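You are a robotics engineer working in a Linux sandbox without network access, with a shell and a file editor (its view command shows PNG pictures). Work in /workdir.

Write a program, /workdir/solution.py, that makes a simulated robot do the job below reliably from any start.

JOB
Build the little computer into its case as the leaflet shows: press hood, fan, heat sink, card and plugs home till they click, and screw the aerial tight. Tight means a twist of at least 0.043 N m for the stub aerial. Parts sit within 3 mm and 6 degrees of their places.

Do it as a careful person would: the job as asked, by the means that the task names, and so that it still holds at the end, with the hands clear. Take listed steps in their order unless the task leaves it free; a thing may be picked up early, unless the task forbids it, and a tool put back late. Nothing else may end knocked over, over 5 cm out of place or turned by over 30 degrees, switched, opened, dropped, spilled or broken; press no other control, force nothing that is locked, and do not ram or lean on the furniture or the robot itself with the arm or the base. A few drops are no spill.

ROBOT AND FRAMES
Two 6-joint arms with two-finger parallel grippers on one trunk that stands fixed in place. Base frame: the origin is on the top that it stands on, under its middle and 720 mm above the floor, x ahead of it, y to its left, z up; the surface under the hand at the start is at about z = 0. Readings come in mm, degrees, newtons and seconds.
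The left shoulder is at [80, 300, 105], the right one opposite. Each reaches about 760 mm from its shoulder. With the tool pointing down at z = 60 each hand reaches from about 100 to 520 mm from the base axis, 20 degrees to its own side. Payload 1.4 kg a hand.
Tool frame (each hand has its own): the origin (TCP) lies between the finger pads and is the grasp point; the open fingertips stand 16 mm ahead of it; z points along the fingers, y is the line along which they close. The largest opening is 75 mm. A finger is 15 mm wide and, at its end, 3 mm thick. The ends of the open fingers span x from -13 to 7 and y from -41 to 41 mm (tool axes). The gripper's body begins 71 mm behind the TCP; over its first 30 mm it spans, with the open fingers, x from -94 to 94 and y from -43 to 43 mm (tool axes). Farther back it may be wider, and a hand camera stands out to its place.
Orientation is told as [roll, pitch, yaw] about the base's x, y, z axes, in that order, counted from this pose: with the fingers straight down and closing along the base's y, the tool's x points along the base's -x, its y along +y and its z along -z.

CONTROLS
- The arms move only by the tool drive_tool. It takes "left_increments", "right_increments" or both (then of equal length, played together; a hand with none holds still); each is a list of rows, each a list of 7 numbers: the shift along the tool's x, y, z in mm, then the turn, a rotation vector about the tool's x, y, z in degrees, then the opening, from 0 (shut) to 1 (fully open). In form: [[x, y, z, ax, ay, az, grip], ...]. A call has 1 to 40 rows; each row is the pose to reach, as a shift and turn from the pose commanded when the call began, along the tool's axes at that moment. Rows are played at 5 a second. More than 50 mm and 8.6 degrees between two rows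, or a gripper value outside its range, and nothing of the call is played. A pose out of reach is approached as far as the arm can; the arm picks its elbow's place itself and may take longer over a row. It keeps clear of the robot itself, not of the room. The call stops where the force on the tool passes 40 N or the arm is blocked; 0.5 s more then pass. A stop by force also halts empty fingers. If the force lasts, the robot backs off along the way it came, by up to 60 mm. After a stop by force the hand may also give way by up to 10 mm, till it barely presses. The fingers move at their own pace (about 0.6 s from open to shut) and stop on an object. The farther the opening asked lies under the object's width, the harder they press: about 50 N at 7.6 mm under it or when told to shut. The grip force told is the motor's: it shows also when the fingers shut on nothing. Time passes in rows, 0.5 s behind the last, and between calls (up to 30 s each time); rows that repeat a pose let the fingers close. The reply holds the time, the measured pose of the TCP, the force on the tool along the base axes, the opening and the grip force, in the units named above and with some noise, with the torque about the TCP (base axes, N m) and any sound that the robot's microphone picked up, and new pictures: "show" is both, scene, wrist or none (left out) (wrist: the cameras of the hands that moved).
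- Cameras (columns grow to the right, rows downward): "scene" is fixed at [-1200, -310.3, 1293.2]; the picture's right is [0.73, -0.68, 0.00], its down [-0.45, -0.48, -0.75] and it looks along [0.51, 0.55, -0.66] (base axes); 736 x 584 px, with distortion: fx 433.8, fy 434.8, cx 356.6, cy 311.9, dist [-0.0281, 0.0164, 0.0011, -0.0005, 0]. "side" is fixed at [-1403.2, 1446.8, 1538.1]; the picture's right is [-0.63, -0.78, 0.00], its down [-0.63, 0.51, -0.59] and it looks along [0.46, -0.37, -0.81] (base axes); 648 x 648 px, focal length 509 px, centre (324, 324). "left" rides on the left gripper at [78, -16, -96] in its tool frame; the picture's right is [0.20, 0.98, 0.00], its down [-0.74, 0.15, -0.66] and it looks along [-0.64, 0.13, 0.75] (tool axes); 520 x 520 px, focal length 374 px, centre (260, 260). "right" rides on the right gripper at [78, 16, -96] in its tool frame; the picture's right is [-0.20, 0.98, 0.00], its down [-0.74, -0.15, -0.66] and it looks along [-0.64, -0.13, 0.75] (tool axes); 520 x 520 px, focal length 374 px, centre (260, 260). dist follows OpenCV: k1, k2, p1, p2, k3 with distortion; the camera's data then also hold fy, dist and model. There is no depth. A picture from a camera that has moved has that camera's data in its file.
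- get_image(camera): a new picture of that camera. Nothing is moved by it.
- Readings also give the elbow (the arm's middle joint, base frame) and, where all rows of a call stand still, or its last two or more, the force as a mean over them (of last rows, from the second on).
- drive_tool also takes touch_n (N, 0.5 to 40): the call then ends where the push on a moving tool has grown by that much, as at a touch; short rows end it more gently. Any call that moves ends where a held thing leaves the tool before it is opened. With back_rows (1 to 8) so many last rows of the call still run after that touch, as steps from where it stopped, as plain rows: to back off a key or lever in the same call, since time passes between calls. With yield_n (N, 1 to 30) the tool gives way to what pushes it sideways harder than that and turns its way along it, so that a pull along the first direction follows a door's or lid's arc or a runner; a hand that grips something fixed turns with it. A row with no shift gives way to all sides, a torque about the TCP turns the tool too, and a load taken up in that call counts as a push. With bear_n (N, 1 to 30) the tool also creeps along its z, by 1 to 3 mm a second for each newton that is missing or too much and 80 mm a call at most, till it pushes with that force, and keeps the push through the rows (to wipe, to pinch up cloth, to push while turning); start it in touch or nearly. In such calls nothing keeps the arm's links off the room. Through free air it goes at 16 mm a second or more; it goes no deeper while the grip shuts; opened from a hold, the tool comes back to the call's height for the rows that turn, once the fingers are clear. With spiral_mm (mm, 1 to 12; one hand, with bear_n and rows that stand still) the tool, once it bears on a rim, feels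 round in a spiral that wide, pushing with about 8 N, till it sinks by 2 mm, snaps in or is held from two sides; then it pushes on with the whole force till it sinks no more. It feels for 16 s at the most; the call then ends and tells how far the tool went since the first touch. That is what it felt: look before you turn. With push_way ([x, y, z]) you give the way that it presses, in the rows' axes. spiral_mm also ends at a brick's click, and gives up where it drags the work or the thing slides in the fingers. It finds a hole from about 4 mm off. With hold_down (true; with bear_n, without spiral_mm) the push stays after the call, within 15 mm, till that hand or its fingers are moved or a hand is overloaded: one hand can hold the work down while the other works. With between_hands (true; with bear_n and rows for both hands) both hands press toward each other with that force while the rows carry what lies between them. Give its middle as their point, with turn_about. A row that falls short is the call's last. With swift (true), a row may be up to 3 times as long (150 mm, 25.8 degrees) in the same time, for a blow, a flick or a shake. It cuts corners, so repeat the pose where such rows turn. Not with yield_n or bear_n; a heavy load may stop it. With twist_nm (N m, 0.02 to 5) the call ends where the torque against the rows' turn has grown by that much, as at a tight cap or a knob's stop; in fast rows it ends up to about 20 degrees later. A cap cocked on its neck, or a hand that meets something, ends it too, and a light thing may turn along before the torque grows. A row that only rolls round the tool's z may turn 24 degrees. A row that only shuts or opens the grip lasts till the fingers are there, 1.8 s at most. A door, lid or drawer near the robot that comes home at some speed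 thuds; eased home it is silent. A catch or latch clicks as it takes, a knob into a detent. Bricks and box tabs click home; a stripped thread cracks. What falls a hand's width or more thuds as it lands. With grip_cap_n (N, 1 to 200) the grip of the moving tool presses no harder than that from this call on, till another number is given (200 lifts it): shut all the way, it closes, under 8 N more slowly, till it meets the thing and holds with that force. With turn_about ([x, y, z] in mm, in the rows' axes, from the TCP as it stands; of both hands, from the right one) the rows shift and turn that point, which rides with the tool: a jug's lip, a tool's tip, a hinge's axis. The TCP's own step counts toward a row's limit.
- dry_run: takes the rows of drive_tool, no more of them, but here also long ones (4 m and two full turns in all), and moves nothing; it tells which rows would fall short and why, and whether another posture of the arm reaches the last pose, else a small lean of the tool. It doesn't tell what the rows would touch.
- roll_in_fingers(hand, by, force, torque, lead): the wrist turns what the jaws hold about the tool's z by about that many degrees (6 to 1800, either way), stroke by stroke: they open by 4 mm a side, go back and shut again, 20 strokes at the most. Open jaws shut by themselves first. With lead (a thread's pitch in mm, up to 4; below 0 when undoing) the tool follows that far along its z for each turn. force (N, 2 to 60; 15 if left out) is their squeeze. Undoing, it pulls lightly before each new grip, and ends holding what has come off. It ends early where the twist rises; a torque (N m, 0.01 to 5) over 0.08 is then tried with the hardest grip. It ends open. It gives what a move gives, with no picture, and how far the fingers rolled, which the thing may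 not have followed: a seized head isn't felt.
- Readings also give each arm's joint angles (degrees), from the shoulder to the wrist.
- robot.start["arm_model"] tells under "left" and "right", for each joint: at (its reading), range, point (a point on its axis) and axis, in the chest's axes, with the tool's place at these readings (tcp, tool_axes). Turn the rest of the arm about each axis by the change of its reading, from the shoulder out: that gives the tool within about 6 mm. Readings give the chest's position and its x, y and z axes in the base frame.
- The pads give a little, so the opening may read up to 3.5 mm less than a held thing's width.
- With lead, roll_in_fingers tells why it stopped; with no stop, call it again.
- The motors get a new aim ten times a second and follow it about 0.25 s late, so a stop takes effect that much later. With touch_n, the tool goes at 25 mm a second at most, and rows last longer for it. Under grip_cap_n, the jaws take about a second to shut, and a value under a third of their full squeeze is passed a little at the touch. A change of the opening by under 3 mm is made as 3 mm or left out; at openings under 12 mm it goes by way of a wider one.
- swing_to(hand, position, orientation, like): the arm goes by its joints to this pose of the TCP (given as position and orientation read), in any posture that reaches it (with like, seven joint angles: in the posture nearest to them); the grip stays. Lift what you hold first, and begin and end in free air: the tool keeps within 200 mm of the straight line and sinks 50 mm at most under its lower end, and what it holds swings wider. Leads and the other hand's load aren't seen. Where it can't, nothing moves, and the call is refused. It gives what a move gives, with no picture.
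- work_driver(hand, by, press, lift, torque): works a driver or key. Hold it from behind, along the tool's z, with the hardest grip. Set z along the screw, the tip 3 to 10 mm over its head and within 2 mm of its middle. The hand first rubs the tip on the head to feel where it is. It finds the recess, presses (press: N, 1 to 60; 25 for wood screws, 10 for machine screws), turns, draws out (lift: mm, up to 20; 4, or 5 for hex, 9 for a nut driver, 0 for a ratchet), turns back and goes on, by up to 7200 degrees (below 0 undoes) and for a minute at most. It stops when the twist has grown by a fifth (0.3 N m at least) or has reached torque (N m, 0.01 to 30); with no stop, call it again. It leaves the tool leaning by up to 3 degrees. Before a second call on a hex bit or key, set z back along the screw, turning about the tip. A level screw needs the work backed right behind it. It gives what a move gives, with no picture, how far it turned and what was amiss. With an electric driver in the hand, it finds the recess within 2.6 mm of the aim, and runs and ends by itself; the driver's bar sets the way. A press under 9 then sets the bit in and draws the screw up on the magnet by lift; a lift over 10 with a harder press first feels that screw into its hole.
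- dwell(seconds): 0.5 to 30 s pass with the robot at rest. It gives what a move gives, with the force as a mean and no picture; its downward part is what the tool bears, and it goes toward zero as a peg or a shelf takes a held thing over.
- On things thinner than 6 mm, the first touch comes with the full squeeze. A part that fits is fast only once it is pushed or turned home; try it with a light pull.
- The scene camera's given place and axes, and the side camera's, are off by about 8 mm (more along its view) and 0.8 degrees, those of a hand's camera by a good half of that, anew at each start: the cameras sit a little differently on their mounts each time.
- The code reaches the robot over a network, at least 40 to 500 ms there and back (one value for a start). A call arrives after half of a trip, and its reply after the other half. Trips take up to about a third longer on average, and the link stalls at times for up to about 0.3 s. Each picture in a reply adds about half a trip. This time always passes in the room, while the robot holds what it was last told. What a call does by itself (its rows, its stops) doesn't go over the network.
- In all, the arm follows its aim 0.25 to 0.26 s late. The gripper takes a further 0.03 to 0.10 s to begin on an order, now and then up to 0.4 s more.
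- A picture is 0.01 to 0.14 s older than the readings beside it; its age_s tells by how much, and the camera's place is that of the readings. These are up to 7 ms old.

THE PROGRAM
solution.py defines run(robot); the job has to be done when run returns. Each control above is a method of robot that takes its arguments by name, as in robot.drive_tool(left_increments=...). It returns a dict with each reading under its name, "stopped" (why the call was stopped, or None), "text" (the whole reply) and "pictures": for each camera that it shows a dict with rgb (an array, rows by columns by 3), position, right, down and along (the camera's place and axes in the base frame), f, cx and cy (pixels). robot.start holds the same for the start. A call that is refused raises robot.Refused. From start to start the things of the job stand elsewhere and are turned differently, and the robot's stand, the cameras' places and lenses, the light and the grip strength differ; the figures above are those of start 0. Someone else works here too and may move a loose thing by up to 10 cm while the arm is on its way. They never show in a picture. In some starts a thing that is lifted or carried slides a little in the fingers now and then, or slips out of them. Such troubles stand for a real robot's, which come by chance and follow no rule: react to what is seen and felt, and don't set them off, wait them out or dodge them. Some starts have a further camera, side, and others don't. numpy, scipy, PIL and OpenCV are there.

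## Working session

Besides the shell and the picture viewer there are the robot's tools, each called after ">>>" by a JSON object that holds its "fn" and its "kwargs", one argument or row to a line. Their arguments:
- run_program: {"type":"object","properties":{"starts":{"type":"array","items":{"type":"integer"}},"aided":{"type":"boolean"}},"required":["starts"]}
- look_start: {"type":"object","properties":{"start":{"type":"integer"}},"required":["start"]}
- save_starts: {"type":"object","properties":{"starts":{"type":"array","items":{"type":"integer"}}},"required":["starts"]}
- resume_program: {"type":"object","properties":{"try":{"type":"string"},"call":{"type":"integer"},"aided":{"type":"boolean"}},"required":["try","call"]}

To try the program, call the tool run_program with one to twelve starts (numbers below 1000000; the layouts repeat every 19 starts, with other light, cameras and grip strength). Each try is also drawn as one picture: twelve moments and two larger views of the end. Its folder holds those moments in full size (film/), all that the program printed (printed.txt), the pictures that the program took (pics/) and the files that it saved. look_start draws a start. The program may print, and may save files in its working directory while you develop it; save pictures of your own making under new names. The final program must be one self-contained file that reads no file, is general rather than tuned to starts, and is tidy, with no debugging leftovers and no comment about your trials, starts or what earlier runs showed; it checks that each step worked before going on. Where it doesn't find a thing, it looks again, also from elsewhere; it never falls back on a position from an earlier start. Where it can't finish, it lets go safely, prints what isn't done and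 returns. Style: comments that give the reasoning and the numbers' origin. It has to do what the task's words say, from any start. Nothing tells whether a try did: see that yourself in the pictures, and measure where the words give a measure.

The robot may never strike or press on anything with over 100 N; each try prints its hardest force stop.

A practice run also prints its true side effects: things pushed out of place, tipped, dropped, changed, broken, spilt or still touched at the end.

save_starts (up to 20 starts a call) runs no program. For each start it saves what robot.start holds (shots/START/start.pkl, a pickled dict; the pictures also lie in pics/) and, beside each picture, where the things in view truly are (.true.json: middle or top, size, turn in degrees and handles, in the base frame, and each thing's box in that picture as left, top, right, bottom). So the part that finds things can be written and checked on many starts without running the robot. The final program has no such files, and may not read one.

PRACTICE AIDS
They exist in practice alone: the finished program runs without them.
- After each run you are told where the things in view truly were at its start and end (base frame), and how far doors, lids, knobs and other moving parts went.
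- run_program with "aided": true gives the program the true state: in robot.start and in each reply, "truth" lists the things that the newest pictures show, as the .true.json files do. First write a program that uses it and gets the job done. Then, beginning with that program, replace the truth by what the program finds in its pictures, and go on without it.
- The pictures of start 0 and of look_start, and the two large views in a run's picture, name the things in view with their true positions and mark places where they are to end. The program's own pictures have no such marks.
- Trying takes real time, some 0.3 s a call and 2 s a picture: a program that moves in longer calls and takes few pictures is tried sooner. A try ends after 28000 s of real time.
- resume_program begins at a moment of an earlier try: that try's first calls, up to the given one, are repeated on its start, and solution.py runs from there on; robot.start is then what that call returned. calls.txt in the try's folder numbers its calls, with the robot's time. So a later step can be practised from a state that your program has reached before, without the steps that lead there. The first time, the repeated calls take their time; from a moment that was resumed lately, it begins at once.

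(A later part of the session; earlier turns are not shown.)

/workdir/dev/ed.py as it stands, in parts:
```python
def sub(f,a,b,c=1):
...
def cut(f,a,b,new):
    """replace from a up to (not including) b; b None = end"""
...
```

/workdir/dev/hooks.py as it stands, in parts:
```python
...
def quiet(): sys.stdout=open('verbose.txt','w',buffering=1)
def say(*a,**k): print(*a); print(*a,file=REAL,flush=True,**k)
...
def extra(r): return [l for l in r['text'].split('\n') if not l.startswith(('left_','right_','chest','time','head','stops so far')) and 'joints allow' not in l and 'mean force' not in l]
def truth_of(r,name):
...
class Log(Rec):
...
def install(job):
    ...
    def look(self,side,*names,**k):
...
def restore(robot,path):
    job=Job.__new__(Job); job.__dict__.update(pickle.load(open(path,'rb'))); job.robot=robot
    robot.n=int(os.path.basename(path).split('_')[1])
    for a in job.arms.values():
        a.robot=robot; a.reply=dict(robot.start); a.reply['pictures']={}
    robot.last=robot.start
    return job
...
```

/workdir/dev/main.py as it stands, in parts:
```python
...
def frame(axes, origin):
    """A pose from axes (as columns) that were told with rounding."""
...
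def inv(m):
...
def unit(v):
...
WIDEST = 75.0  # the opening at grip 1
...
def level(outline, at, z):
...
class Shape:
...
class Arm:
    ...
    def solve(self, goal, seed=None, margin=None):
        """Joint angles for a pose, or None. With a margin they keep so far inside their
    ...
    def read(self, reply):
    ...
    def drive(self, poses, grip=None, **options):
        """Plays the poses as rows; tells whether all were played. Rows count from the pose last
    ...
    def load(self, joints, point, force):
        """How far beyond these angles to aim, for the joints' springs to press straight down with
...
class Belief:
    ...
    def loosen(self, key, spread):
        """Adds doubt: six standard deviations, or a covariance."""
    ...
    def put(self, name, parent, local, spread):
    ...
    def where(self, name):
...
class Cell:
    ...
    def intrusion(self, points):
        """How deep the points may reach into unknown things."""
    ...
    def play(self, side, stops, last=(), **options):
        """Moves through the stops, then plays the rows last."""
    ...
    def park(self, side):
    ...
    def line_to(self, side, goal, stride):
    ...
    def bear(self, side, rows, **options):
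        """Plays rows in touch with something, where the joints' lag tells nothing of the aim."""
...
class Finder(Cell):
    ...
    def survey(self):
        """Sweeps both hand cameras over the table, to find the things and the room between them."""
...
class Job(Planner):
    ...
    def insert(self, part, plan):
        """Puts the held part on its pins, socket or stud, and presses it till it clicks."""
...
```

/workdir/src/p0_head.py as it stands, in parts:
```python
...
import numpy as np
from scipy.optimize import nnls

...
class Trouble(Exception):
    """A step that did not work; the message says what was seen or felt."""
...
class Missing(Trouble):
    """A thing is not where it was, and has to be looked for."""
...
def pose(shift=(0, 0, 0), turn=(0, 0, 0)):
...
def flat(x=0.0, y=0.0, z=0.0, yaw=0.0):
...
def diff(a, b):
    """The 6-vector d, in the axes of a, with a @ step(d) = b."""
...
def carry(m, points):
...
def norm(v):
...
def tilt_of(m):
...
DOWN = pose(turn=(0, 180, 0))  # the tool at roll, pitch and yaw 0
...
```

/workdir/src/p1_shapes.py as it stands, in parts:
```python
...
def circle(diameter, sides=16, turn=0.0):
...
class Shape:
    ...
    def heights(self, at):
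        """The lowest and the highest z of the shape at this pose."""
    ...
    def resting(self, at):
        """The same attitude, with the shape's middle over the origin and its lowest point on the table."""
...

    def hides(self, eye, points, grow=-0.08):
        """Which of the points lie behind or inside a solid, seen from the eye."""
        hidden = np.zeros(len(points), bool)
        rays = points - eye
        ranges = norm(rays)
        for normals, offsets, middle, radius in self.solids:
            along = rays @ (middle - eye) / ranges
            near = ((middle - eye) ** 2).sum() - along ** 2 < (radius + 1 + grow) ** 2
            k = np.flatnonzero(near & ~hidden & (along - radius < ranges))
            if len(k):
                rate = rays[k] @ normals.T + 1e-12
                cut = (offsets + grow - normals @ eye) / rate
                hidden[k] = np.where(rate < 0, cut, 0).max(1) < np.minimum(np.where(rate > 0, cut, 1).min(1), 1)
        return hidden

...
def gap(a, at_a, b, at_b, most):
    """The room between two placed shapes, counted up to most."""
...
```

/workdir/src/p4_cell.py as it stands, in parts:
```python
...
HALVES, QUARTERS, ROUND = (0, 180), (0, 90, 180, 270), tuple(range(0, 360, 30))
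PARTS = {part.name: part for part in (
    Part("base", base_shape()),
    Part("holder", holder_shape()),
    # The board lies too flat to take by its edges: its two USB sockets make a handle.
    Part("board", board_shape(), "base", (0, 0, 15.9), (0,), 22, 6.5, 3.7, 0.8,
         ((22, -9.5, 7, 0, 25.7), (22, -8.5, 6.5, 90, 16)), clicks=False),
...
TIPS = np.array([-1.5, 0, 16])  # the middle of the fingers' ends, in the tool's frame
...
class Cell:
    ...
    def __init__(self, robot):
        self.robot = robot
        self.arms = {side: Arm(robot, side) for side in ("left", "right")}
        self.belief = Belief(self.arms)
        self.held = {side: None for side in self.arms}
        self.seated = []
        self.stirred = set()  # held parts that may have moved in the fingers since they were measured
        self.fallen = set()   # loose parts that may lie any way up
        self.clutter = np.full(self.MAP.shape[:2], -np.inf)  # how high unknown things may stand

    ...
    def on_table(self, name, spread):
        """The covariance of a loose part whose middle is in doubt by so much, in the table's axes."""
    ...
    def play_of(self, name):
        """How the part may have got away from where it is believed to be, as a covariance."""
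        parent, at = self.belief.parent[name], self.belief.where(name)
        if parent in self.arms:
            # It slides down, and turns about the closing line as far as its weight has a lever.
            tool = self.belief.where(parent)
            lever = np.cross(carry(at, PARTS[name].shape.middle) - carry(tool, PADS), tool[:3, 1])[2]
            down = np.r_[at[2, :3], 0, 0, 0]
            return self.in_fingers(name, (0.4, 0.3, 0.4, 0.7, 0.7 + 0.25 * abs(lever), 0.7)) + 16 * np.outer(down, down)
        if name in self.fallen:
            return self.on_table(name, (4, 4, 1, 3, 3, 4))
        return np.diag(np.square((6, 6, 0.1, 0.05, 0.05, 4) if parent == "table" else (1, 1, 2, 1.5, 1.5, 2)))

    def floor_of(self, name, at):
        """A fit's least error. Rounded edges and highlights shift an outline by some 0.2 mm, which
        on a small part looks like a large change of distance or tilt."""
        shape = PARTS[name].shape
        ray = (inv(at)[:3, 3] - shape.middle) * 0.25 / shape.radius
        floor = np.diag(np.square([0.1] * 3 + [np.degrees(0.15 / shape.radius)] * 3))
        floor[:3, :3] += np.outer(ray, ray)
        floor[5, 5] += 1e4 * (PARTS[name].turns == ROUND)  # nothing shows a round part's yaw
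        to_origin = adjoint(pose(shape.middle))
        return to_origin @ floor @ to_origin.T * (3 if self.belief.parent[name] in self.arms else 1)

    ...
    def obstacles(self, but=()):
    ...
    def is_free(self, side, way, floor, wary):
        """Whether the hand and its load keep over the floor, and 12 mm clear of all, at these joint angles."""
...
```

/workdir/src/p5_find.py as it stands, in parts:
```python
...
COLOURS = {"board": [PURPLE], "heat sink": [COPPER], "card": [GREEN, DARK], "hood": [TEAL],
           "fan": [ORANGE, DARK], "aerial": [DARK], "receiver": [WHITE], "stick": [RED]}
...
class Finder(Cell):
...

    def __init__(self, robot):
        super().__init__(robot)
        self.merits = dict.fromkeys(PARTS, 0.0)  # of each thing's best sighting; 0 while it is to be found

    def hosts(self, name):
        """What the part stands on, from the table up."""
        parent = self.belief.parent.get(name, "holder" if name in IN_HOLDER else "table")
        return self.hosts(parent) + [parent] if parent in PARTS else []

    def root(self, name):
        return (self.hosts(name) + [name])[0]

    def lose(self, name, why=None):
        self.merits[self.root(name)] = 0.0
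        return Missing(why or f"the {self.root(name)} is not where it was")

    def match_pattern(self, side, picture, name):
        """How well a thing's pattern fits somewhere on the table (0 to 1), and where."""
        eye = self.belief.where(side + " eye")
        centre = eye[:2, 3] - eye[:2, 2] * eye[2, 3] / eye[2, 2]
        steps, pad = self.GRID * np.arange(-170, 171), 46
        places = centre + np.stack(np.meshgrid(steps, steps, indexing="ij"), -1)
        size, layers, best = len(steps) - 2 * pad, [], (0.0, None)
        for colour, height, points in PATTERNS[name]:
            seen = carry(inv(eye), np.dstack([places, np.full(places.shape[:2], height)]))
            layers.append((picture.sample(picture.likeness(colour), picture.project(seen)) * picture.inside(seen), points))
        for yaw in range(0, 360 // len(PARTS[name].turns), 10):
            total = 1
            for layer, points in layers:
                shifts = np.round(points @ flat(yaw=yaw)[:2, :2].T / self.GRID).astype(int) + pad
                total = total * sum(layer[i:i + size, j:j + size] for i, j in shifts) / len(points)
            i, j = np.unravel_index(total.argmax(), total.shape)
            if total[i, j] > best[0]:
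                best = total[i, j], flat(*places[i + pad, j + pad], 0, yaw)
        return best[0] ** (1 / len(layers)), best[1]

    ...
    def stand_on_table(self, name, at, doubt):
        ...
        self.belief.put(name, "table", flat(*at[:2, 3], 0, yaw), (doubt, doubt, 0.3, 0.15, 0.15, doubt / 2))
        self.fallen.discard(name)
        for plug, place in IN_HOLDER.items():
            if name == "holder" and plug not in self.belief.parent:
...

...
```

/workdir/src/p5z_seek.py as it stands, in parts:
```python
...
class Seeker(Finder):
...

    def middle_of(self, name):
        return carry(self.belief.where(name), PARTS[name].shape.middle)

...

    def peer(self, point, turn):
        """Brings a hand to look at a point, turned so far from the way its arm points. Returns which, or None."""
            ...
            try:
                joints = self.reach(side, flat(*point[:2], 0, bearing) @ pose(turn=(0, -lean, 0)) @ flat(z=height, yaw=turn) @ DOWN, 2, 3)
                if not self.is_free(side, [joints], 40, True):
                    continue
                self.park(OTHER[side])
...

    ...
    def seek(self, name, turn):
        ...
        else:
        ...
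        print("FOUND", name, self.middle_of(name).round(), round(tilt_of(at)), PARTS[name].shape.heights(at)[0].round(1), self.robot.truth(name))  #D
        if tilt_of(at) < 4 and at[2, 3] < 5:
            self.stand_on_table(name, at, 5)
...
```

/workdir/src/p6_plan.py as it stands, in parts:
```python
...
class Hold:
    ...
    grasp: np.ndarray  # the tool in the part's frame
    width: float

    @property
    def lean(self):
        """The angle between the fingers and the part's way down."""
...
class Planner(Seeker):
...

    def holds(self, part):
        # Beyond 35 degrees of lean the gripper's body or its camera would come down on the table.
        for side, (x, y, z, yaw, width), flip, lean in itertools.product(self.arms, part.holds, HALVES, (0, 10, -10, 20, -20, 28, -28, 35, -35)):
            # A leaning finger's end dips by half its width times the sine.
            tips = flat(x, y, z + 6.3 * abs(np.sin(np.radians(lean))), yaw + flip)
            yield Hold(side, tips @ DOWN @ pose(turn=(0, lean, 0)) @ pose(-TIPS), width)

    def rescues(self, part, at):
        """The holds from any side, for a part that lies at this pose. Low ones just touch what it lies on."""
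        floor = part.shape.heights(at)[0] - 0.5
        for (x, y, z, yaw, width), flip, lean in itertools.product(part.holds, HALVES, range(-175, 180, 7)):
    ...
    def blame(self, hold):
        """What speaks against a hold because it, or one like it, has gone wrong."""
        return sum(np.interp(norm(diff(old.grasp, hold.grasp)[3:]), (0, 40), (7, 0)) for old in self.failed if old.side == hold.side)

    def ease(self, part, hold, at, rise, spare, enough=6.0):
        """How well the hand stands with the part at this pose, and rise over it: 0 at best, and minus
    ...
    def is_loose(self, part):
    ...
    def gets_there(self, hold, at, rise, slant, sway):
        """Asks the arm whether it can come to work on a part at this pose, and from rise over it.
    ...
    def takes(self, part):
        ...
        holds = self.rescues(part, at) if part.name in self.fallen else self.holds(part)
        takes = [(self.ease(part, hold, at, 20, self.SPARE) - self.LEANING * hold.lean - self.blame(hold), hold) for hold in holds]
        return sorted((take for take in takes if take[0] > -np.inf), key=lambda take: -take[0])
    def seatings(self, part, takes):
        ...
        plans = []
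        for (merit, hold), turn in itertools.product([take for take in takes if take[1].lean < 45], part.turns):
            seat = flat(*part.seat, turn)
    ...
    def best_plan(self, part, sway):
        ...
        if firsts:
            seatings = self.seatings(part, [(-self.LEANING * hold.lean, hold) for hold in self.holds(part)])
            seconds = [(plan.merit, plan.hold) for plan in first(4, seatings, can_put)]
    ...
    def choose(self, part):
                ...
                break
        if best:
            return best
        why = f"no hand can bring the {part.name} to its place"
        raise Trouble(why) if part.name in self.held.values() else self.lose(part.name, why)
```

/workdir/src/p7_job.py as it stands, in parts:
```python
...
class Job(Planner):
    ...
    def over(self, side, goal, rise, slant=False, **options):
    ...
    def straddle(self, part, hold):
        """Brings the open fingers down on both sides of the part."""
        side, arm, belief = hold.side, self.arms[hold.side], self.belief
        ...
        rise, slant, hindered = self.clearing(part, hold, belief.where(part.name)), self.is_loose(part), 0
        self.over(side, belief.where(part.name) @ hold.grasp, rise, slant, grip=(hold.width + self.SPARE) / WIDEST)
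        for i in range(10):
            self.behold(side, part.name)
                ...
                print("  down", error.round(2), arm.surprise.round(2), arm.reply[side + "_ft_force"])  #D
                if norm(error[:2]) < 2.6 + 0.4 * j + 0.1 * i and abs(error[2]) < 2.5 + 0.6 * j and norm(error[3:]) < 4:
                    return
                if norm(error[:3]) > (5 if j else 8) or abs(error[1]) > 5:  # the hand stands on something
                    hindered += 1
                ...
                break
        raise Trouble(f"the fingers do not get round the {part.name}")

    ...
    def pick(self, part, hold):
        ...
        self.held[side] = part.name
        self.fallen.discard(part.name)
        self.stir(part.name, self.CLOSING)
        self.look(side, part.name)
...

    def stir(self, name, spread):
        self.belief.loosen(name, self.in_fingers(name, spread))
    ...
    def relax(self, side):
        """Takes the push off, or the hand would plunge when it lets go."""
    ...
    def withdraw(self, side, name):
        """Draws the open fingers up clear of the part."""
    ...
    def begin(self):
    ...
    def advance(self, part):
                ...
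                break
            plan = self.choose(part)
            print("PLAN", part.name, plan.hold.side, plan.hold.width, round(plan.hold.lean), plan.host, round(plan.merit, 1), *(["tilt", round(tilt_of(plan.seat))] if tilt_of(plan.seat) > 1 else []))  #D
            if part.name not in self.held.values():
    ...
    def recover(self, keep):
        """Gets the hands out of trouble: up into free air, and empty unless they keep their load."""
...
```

```bash
cd /workdir/dev; cat > probe2.py <<'E'
import sys,time; sys.path.insert(0,'/workdir/dev')
from hooks import *
def run(robot):
    quiet(); robot=Log(robot); job=Job(robot)
    for s in job.arms: job.play(s,[job.PARKED])
    a=job.arms['right']
    def P(p,z,x):
        z=unit(np.array(z)); x=np.array(x); return frame(np.c_[x,np.cross(z,x),z],p)
    Ts=[P((106,-179,209),(0.19,0.59,-0.78),(-0.37,-0.69,-0.62)),P((123,-134,162),(0.24,0.63,-0.74),(-0.36,-0.65,-0.67)),P((131,-111,139),(0.26,0.68,-0.69),(-0.34,-0.61,-0.72)),P((140,-88,115),(0.27,0.71,-0.65),(-0.33,-0.57,-0.75)),P((143,-76,104),(0.27,0.71,-0.65),(-0.33,-0.57,-0.75)),P((147,-64,92),(0.27,0.71,-0.65),(-0.33,-0.57,-0.75))]
    job.play('right',[np.array([-15,-20,100,70,90,0.])])
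    j=np.array([66.7,-50.7,136.9,51,87.6,3.3])
    for i,T in enumerate(Ts):
        j=a.solve(T,j)
        try: job.play('right',[j],[j]*2,show='both')
        except Trouble as e: say(e)
        say(i,j.round(),a.joints.round(),a.reply['right_ft_force'],a.reply['right_elbow'],extra(a.reply))
        for c,p in a.reply['pictures'].items():
            if c in('scene','side','right'): cv2.imwrite(f'p{i}_{c}.png',p['rgb'][...,::-1])
E
```

```text
(no output)
```

>>> {"fn": "run_program", "kwargs": {
  "starts": [249],
  "aided": true
}}

```text
start 249: the program ran to its end; ended at 15 s after 18 calls; force stops 0; side effects: none; picture: runs/036_start249/film.png
truly, at the start (base frame, mm): case base middle [305.0, 17.0, 12.0], turned -1.0 degrees; computer board middle [170.0, 184.0, 9.0], turned -71.0 degrees; heat sink middle [117.0, 58.0, 9.0], turned -34.0 degrees; servo card middle [350.0, -176.0, 13.0], turned 155.0 degrees; case hood middle [450.0, 308.0, 22.0], turned 88.0 degrees; cooling fan middle [216.0, -222.0, 8.0], turned -62.0 degrees; stub aerial middle [255.0, -139.0, 58.0], turned -85.0 degrees; trackball receiver middle [215.0, -141.0, 37.0], turned -85.0 degrees; memory stick middle [210.0, -85.0, 41.0], turned -85.0 degrees; trackball ball middle [347.0, -312.0, 25.0], turned -2.0 degrees; small dish middle [347.0, -312.0, 11.0], turned -104.0 degrees; small dish middle [232.0, 395.0, 11.0], turned -90.0 degrees; wrist rest middle [307.0, 480.0, 12.0], turned 0.0 degrees; plug holder middle [233.0, -111.0, 11.0], turned -85.0 degrees; key cap middle [347.0, 570.0, 8.0], turned -90.0 degrees; key switch middle [287.0, 585.0, 11.0], turned -90.0 degrees
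truly, at the end (base frame, mm): case base middle [305.0, 17.0, 12.0], turned -1.0 degrees; computer board middle [170.0, 184.0, 9.0], turned -71.0 degrees; heat sink middle [117.0, 58.0, 9.0], turned -34.0 degrees; servo card middle [350.0, -176.0, 13.0], turned 155.0 degrees; case hood middle [450.0, 308.0, 22.0], turned 88.0 degrees; cooling fan middle [216.0, -222.0, 8.0], turned -62.0 degrees; stub aerial middle [255.0, -139.0, 58.0], turned -85.0 degrees; trackball receiver middle [215.0, -141.0, 37.0], turned -85.0 degrees; memory stick middle [210.0, -85.0, 41.0], turned -85.0 degrees; plug holder middle [233.0, -111.0, 11.0], turned -85.0 degrees; small dish middle [232.0, 395.0, 11.0], turned -90.0 degrees; wrist rest middle [307.0, 480.0, 12.0], turned 0.0 degrees; key switch middle [287.0, 585.0, 11.0], turned -90.0 degrees; key cap middle [347.0, 570.0, 8.0], turned -90.0 degrees; switch board middle [222.0, 595.0, 7.0], turned -90.0 degrees; small dish middle [347.0, -312.0, 11.0], turned -104.0 degrees
0 [ 60. -51. 117.  76.  82.  -2.] [ 58. -51. 117.  74.  83.  -2.] [0.8, -0.4, 3.6] [-36.9, -457.0, 272.0] []
1 [ 67. -51. 132.  57.  88.   4.] [ 65. -51. 131.  58.  87.   3.] [2.3, -1.1, 3.0] [-17.0, -467.1, 273.0] []
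2 [ 67. -51. 140.  45.  89.   5.] [ 66. -50. 139.  45.  88.   3.] [2.2, -1.4, 3.1] [-14.9, -467.1, 273.9] []
3 [ 67. -49. 147.  33.  89.   5.] [ 67. -48. 146.  33.  88.   4.] [1.6, -1.0, 2.8] [-9.9, -462.2, 281.1] []
4 [ 68. -45. 148.  28.  89.   5.] [ 68. -45. 147.  28.  89.   5.] [1.7, -1.7, 1.7] [-2.0, -456.0, 290.2] []
5 [ 68. -41. 150.  22.  89.   6.] [ 68. -42. 149.  23.  89.   5.] [0.5, 0.2, 3.0] [0.9, -443.9, 303.0] []
```

```bash
cd /workdir/dev; cat > _e.py <<'E'
from ed import *
sub('src/p0_head.py',"from scipy.optimize import nnls","from scipy.optimize import minimize, nnls")
sub('src/p1_shapes.py','''    def hides(self, eye, points, grow=-0.08):''','''    def settled(self, at):
        """The pose into which the shape tips from this one on the bare table, as its middle sinks."""
        def tipped(turn):
            return flat(*carry(at, self.middle)[:2]) @ self.resting(pose(turn=(*turn, 0)) @ at)

        first = {"initial_simplex": circle(4, 3), "xatol": 0.05}
        return tipped(minimize(lambda turn: carry(tipped(turn), self.middle)[2], (0, 0), method="Nelder-Mead", options=first).x)

    def hides(self, eye, points, grow=-0.08):''')
f='src/p4_cell.py'
sub(f,"        self.fallen = set()   # loose parts that may lie any way up\n","        self.fallen = {}      # loose parts that may lie any way up, and whether each is propped on something\n")
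sub(f,'''        if name in self.fallen:
            return self.on_table(name, (4, 4, 1, 3, 3, 4))
''','''        if name in self.fallen:
            return self.on_table(name, (4, 4, 1, 3, 3, 4) if self.fallen[name] else (5, 5, 0.1, 0.2, 0.2, 5))
''')
sub(f,"        return to_origin @ floor @ to_origin.T * (3 if self.belief.parent[name] in self.arms else 1)","        return to_origin @ floor @ to_origin.T * (3 if self.belief.parent[name] in self.arms else 6 if name in self.fallen else 1)")
f='src/p5_find.py'
sub(f,"        self.fallen.discard(name)\n","        self.fallen.pop(name, None)\n")
sub(f,'''    def lose(self, name, why=None):
        self.merits[self.root(name)] = 0.0
        return Missing(why or f"the {self.root(name)} is not where it was")

''','')
f='src/p5z_seek.py'
cut(f,"    def middle_of(self, name):","    def peer(self",'''    def __init__(self, robot):
        super().__init__(robot)
        self.missed = set()  # the things that have been missed before

    def middle_of(self, name):
        return carry(self.belief.where(name), PARTS[name].shape.middle)

    def lay(self, name, at):
        """Takes a part to lie at about this pose. One with nothing beside it to lean on must lie
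        flat on the table, which tells its distance far better than its size in a picture does."""
        shape = PARTS[name].shape
        low, bed = shape.heights(at)[0], shape.settled(at)
        alone = all(gap(shape, bed, *other, 3) >= 3 for other in self.obstacles([name]))
        self.fallen[name] = low > (12 if alone else 6) or norm(diff(at, bed)[3:]) > (25 if alone else 7)
        at = flat(z=0 if low > 6 else -low) @ at if self.fallen[name] else bed
        if PARTS[name].turns == ROUND:  # with its x level, as the fingers must close
            at = at @ flat(yaw=np.degrees(np.arctan2(-at[2, 0], at[2, 1])))
        self.belief.put(name, "table", at, np.zeros(6))
        self.belief.loosen(name, self.on_table(name, (8, 8, 6 if low > 6 else 2.5, 6, 6, 6) if self.fallen[name] else (8, 8, 0.3, 0.5, 0.5, 6)))

    def fall(self, name):
        """Notes that a part has got away from where it was."""
        self.lay(name, flat(*self.middle_of(name)[:2]) @ PARTS[name].shape.resting(pose(turn=(90, 0, 0))))
        self.merits[name] = 0.0

    def lose(self, name, why=None):
        """Notes that a thing has to be looked for. A part that is missed again may have been knocked over."""
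        name = self.root(name)
        if name in self.missed and name in COLOURS:
            self.fall(name)
        self.missed.add(name)
        self.merits[name] = 0.0
        return Missing(why or f"the {name} is not where it was")

''')
sub(f,'''                if not self.is_free(side, [joints], 40, True):
''','''                if joints[1] < -35 or not self.is_free(side, [joints], 40, True):  # folded further back, the arm is cramped
''')
sub(f,'''        if tilt_of(at) < 4 and at[2, 3] < 5:''','''        if tilt_of(at) < 4 and not self.fallen[name]:''')
f='src/p6_plan.py'
sub(f,'''    width: float

''','''    width: float
    flaw: float = 0.0  # what speaks against it in itself

''')
cut(f,"    def holds(self, part):","    def rescues(self",'''    def holds(self, part):
        # Beyond 35 degrees of lean the gripper's body or its camera would come down on the table.
        # Short of that, a hold 4 mm higher may get them over a neighbour.
        leans = [(0, 0)] + [(sign * lean, up) for lean, up in ((10, 0), (20, 0), (28, 0), (35, 0), (26, 4), (30, 4)) for sign in (1, -1)]
        for side, (x, y, z, yaw, width), flip, (lean, up) in itertools.product(self.arms, part.holds, HALVES, leans):
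            # A leaning finger's end dips by half its width times the sine.
            tips = flat(x, y, z + up + 6.3 * abs(np.sin(np.radians(lean))), yaw + flip)
            yield Hold(side, tips @ DOWN @ pose(turn=(0, lean, 0)) @ pose(-TIPS), width, flaw=up)

''')
sub(f,'''        """What speaks against a hold because it, or one like it, has gone wrong."""
        return sum(np.interp(norm(diff(old.grasp, hold.grasp)[3:]), (0, 40), (7, 0)) for old in self.failed if old.side == hold.side)''','''        """What speaks against a hold: its flaw, its lean, and that it or one like it has gone wrong."""
        likes = [norm(diff(old.grasp, hold.grasp)[3:]) for old in self.failed if old.side == hold.side]
        return hold.flaw + self.LEANING * hold.lean + np.interp(likes, (0, 40), (7, 0)).sum()''')
sub(f,"self.SPARE) - self.LEANING * hold.lean - self.blame(hold), hold)","self.SPARE) - self.blame(hold), hold)")
sub(f,"[(-self.LEANING * hold.lean, hold) for hold in self.holds(part)]","[(-self.blame(hold), hold) for hold in self.holds(part)]")
sub(f,"if take[1].lean < 45]","if take[1].lean < 38]")
f='src/p7_job.py'
sub(f,"        self.fallen.discard(part.name)\n","        self.fallen.pop(part.name, None)\n")
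sub(f,'''                if norm(error[:2]) < 2.6 + 0.4 * j + 0.1 * i and abs(error[2]) < 2.5 + 0.6 * j and norm(error[3:]) < 4:
                    return
''','''                if part.name in self.fallen:  # the fingertips go right down to the table, and may meet it 3 mm early
                    upward = (belief.where(part.name) @ hold.grasp)[2, :3]
                    error[:3] -= upward * np.clip(upward @ error[:3], 0, 3)
                if norm(error[:2]) < 2.6 + 0.4 * j + 0.1 * i and abs(error[2]) < 2.5 + 0.6 * j and norm(error[3:]) < 4:
                    return
''')
sub(f,'''        raise Trouble(f"the fingers do not get round the {part.name}")''','''        if part.name in self.fallen:  # it may not lie as it seemed to
            self.merits[part.name] = 0.0
        raise Trouble(f"the fingers do not get round the {part.name}")''')
E
python _e.py && python build.py dev; cat > _t.py <<'E'
from rp import *
import time
rng=np.random.default_rng(0)
for n,p in PARTS.items():
    if not p.host: continue
    out=[]
    for base in ((0,0,0),(90,0,0),(0,90,0),(180,0,0)):
        r=[]
        for k in range(4):
            at=pose((300,0,5),rng.normal(0,6,3))@flat(yaw=rng.uniform(0,360))@pose(turn=base); t=time.time(); b=p.shape.settled(at)
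            r.append(f'{tilt_of(b):.0f}/{carry(b,p.shape.middle)[2]:.1f}')
        out.append(' '.join(r))
    print(n,' | '.join(out),round(time.time()-t,2))
E
python _t.py
```

```text
board 0/8.5 0/8.5 0/8.5 0/8.5 | 170/4.4 170/4.4 170/4.4 170/4.4 | 170/4.4 170/4.4 170/4.4 170/4.4 | 170/4.4 170/4.4 170/4.4 170/4.4 0.0
heat sink 0/9.0 0/9.0 0/9.0 0/9.0 | 90/11.1 90/11.1 90/11.1 90/11.1 | 90/11.1 90/11.1 90/11.1 90/11.1 | 180/9.0 180/9.0 180/9.0 180/9.0 0.0
card 0/12.4 0/12.4 0/12.4 0/12.4 | 97/3.4 97/3.4 97/3.4 97/3.4 | 90/16.5 90/16.5 90/16.5 90/16.5 | 180/12.4 180/12.4 180/12.4 180/12.4 0.0
hood 0/21.9 0/21.9 0/21.9 0/21.9 | 90/29.3 90/29.3 90/29.3 90/29.3 | 90/59.1 90/59.1 90/59.1 90/59.1 | 175/21.4 175/21.4 175/21.4 175/21.4 0.0
fan 0/7.5 0/7.5 0/7.5 0/7.5 | 90/17.0 90/17.0 90/17.0 90/17.0 | 90/17.0 90/17.0 90/17.0 90/17.0 | 180/7.5 180/7.5 180/7.5 180/7.5 0.0
aerial 90/5.3 90/5.3 0/46.0 90/5.3 | 90/5.3 90/5.3 90/5.3 90/5.3 | 90/5.3 90/5.3 90/5.3 90/5.3 | 90/5.3 90/5.3 90/5.3 90/5.3 0.01
receiver 0/24.7 90/4.3 90/4.3 0/24.7 | 90/4.3 90/4.3 90/4.3 90/4.3 | 90/9.1 90/9.1 90/9.1 90/9.1 | 180/24.7 180/24.7 180/24.7 180/24.7 0.0
stick 0/28.7 0/28.7 0/28.7 90/4.3 | 90/4.3 90/4.3 90/4.3 90/4.3 | 90/9.1 90/9.1 90/9.1 90/9.1 | 180/28.7 180/28.7 90/4.3 180/28.7 0.0
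```

```bash
cd /workdir/dev; cat > _e.py <<'E'
from ed import *
sub('dev/hooks.py',"    robot.n=int(os.path","    job.__dict__.setdefault('missed',set()); job.fallen=job.fallen if isinstance(job.fallen,dict) else dict.fromkeys(job.fallen,True)\n    robot.n=int(os.path")
f='src/p6_plan.py'
cut(f,"        if best:\n            return best\n        why =","XXXX","") if False else None
s=open('/workdir/'+f).read()
i=s.index("        if best:\n            return best\n        why =")
s=s[:i]+'''        return best

    def choose_drag(self, part):
        """A hold with the fingertips on top of the part, and a shift toward open table. None if there is none."""
        at, things, options = self.belief.where(part.name), self.obstacles([part.name]), []
        top = flat(*self.middle_of(part.name)[:2], part.shape.heights(at)[1] + 1)

        def room(shift):
            there = pose(shift) @ at
            return min(gap(part.shape, there, *thing, 60) for thing in things) - 2 * max(self.intrusion(carry(there, part.shape.sparse)), 0)

        shifts = [shift for shift in level(circle(120, 12), 0, 0) if min(room(shift / 4), room(shift / 2)) > min(room(0 * shift), 5) - 1]
        for side, yaw, lean in itertools.product(self.arms, range(0, 360, 30), (0, 20, -20, 35, -35)):
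            hold = Hold(side, inv(at) @ top @ flat(yaw=yaw) @ DOWN @ pose(turn=(0, lean, 0)) @ pose(-TIPS), 0)
            merit = self.ease(part, hold, at, 20, self.SPARE) - self.blame(hold)
            for shift in shifts if merit > -np.inf else ():
                eases = [self.ease(part, hold, pose(shift * share) @ at, 20, 0) for share in (0.5, 1)]
                options.append((merit + min(eases) + room(shift) / 4, hold, shift))
        for merit, hold, shift in sorted(options, key=lambda option: -option[0])[:30]:
            if merit > -np.inf and all(self.gets_there(hold, pose(shift * share) @ at, 10, True, 0.35) for share in (0, 1)):
                return hold, shift
        return None
'''
open('/workdir/'+f,'w').write(s)
f='src/p7_job.py'
sub(f,'''    def stir(self, name, spread):''','''    def drag(self, part):
        """Draws a part out of a spot where no hand can take it, pressing on it with the shut fingers' rubber."""
        self.hold, shift = self.choose_drag(part) or (None, None)
        if self.hold:
            print("DRAG", part.name, self.hold.side, round(self.hold.lean), shift.round())  #D
            side, arm = self.hold.side, self.arms[self.hold.side]
            self.straddle(part, self.hold)
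            arm.drive([arm.aim] * 2, grip=0)
            rows = [arm.joints] * 3 + self.line_to(side, pose(shift) @ self.belief.where(side), 5)
            self.bear(side, [row + arm.load(row, TIPS, 8) for row in rows])
            self.belief.local[part.name] = pose(shift) @ self.belief.local[part.name]
            self.relax(side)
            self.withdraw(side, part.name)

    def stir(self, name, spread):''')
sub(f,'''            plan = self.choose(part)
''','''            plan, why = self.choose(part), f"no hand can bring the {part.name} to its place"
            if not plan and part.name in self.held.values():
                raise Trouble(why)
            if not plan:
                if part.name in self.missed and self.is_loose(part):
                    self.drag(part)
                raise self.lose(part.name, why)
''')
E
python _e.py && python build.py dev; cat > probe2.py <<'E'
import sys,time; sys.path.insert(0,'/workdir/dev')
from hooks import *
def run(robot):
    quiet(); robot=Log(robot); job=Job(robot); install(job); job.begin()
    def T(n):
        r=robot.get_image(camera='scene'); t=truth_of(r,n); return t and (t['centre'],t['yaw'],t['tilt'])
    for n in ('heat sink','fan','card','board'):
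        for s in job.arms: job.park(s)
        a=T(n); t=time.process_time()
        try: job.drag(PARTS[n])
        except Trouble as e: say(e); job.recover(False)
        for s in job.arms: job.park(s)
        say(n,a,T(n),job.middle_of(n).round(),job.hold and round(job.hold.lean),round(time.process_time()-t))
        job.look('left',n)
        job.merits[n]=0; job.survey()
E
cat > ../solution.py <<'E'
import sys; sys.path.insert(0,'/workdir/dev')
from probe2 import run
E
```

```text
(no output)
```

>>> {"fn": "run_program", "kwargs": {
  "starts": [269,256],
  "aided": true
}}

```text
start 269: the program ran to its end; ended at 492 s after 450 calls; force stops 0; side effects: pc card is still touched; picture: runs/037_start269/film.png
truly, at the start (base frame, mm): case base middle [328.0, -59.0, 12.0], turned 72.0 degrees; computer board middle [212.0, 98.0, 9.0], turned 114.0 degrees; heat sink middle [133.0, -240.0, 9.0], turned 24.0 degrees; servo card middle [255.0, -199.0, 13.0], turned -174.0 degrees; case hood middle [377.0, 143.0, 22.0], turned -61.0 degrees; cooling fan middle [182.0, -151.0, 8.0], turned -61.0 degrees; stub aerial middle [321.0, -328.0, 58.0], turned -86.0 degrees; trackball receiver middle [281.0, -329.0, 37.0], turned -86.0 degrees; memory stick middle [277.0, -273.0, 41.0], turned -86.0 degrees; wrist rest middle [307.0, 330.0, 12.0], turned 0.0 degrees; plug holder middle [299.0, -300.0, 11.0], turned -86.0 degrees; key cap middle [347.0, 420.0, 8.0], turned -90.0 degrees; trackball ball middle [331.0, -426.0, 25.0], turned 39.0 degrees; small dish middle [331.0, -426.0, 11.0], turned -63.0 degrees; leaflet middle [552.0, -179.0, 118.0], turned -87.0 degrees; small dish middle [232.0, 245.0, 11.0], turned -90.0 degrees
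truly, at the end (base frame, mm): case base middle [328.0, -59.0, 12.0], turned 72.0 degrees; computer board middle [207.0, 143.0, 9.0], turned 118.0 degrees; heat sink middle [133.0, -240.0, 9.0], turned 24.0 degrees; servo card middle [290.0, -290.0, 206.0], turned -46.0 degrees; case hood middle [377.0, 143.0, 22.0], turned -61.0 degrees; cooling fan middle [164.0, -122.0, 8.0], turned -61.0 degrees; stub aerial middle [321.0, -328.0, 58.0], turned -86.0 degrees; trackball receiver middle [281.0, -329.0, 37.0], turned -86.0 degrees; memory stick middle [277.0, -273.0, 41.0], turned -86.0 degrees; wrist rest middle [307.0, 330.0, 12.0], turned 0.0 degrees; key switch middle [287.0, 435.0, 11.0], turned -90.0 degrees; switch board middle [222.0, 445.0, 7.0], turned -90.0 degrees; small dish middle [232.0, 245.0, 11.0], turned -90.0 degrees; key cap middle [347.0, 420.0, 8.0], turned -90.0 degrees; key switch middle [287.0, 490.0, 11.0], turned -90.0 degrees; key cap middle [347.0, 485.0, 8.0], turned -90.0 degrees
the left arm would fall short
heat sink ([133.0, -240.0, 9.0], 24.0, 0) ([133.0, -240.0, 9.0], 24.0, 0) [ 132. -243.    9.] 35 5
fan ([182.0, -151.0, 8.0], -61.0, 0) ([164.0, -122.0, 8.0], -61.0, 0) [ 151. -102.    7.] 0 10
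card ([255.0, -199.0, 13.0], -174.0, 0) ([266.0, -354.0, 139.0], 164.0, 6) [ 314. -202.   12.] 0 8
board ([212.0, 98.0, 9.0], 114.0, 0) ([207.0, 143.0, 9.0], 118.0, 0) [213. 155.   8.] 0 10

start 256: the program ran to its end; ended at 496 s after 356 calls; force stops 0; side effects: none; picture: runs/037_start256/film.png
truly, at the start (base frame, mm): case base middle [180.0, 9.0, 12.0], turned -42.0 degrees; computer board middle [172.0, 179.0, 9.0], turned 79.0 degrees; heat sink middle [52.0, 65.0, 9.0], turned 24.0 degrees; servo card middle [252.0, -247.0, 13.0], turned -63.0 degrees; case hood middle [296.0, 217.0, 22.0], turned -4.0 degrees; cooling fan middle [20.0, -105.0, 8.0], turned 93.0 degrees; stub aerial middle [247.0, -190.0, 58.0], turned -82.0 degrees; trackball receiver middle [207.0, -193.0, 37.0], turned -82.0 degrees; memory stick middle [199.0, -138.0, 41.0], turned -82.0 degrees; leaflet middle [481.0, -100.0, 118.0], turned -90.0 degrees; wrist rest middle [257.0, 430.0, 12.0], turned 0.0 degrees; trackball ball middle [194.0, -348.0, 25.0], turned 26.0 degrees; small dish middle [194.0, -348.0, 11.0], turned -76.0 degrees; small dish middle [182.0, 345.0, 11.0], turned -90.0 degrees; plug holder middle [223.0, -163.0, 11.0], turned -82.0 degrees; key cap middle [297.0, 520.0, 8.0], turned -90.0 degrees
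truly, at the end (base frame, mm): case base middle [180.0, 9.0, 12.0], turned -42.0 degrees; computer board middle [179.0, 228.0, 9.0], turned 83.0 degrees; heat sink middle [43.0, 64.0, 9.0], turned 17.0 degrees; servo card middle [241.0, -250.0, 3.0], turned -60.0 degrees; case hood middle [296.0, 217.0, 22.0], turned -4.0 degrees; cooling fan middle [-10.0, -166.0, 8.0], turned 100.0 degrees; stub aerial middle [247.0, -190.0, 58.0], turned -82.0 degrees; trackball receiver middle [207.0, -193.0, 37.0], turned -82.0 degrees; memory stick middle [199.0, -138.0, 41.0], turned -82.0 degrees; small dish middle [182.0, 345.0, 11.0], turned -90.0 degrees; wrist rest middle [257.0, 430.0, 12.0], turned 0.0 degrees; trackball ball middle [194.0, -348.0, 25.0], turned 26.0 degrees; key cap middle [297.0, 520.0, 8.0], turned -90.0 degrees; small dish middle [194.0, -348.0, 11.0], turned -76.0 degrees; key switch middle [237.0, 535.0, 11.0], turned -90.0 degrees; plug holder middle [223.0, -163.0, 11.0], turned -82.0 degrees
heat sink ([52.0, 65.0, 9.0], 24.0, 0) ([43.0, 64.0, 9.0], 17.0, 0) [ 45. 128.   9.] 20 3
the fan is not where it was
fan ([20.0, -105.0, 8.0], 93.0, 0) ([-10.0, -166.0, 8.0], 100.0, 0) [  10. -101.    7.] 0 6
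card ([252.0, -247.0, 13.0], -63.0, 0) ([241.0, -250.0, 3.0], -60.0, 97) [ 240. -306.   13.] 0 3
board ([172.0, 179.0, 9.0], 79.0, 0) ([179.0, 228.0, 9.0], 83.0, 0) [165. 241.   8.] 0 9
```

```bash
cd /workdir/dev; cat > _e.py <<'E'
from ed import *
f='src/p7_job.py'
sub(f,'''        """Brings the open fingers down on both sides of the part."""''','''        """Brings the open fingers down on both sides of the part; or, for a hold of no width, shut ones onto it."""''')
sub(f,"grip=(hold.width + self.SPARE) / WIDEST)\n        for i in range(10):","grip=hold.width and (hold.width + self.SPARE) / WIDEST)\n        for i in range(10):")
sub(f,"            arm.drive([arm.aim] * 2, grip=0)\n            rows = [arm.joints] * 3","            rows = [arm.joints] * 3")
f='src/p6_plan.py'
sub(f,"merit = self.ease(part, hold, at, 20, self.SPARE) - self.blame(hold)\n            for shift","merit = self.ease(part, hold, at, 20, 0) - self.blame(hold)\n            for shift")
E
python _e.py && python build.py dev
```

```text
(no output)
```

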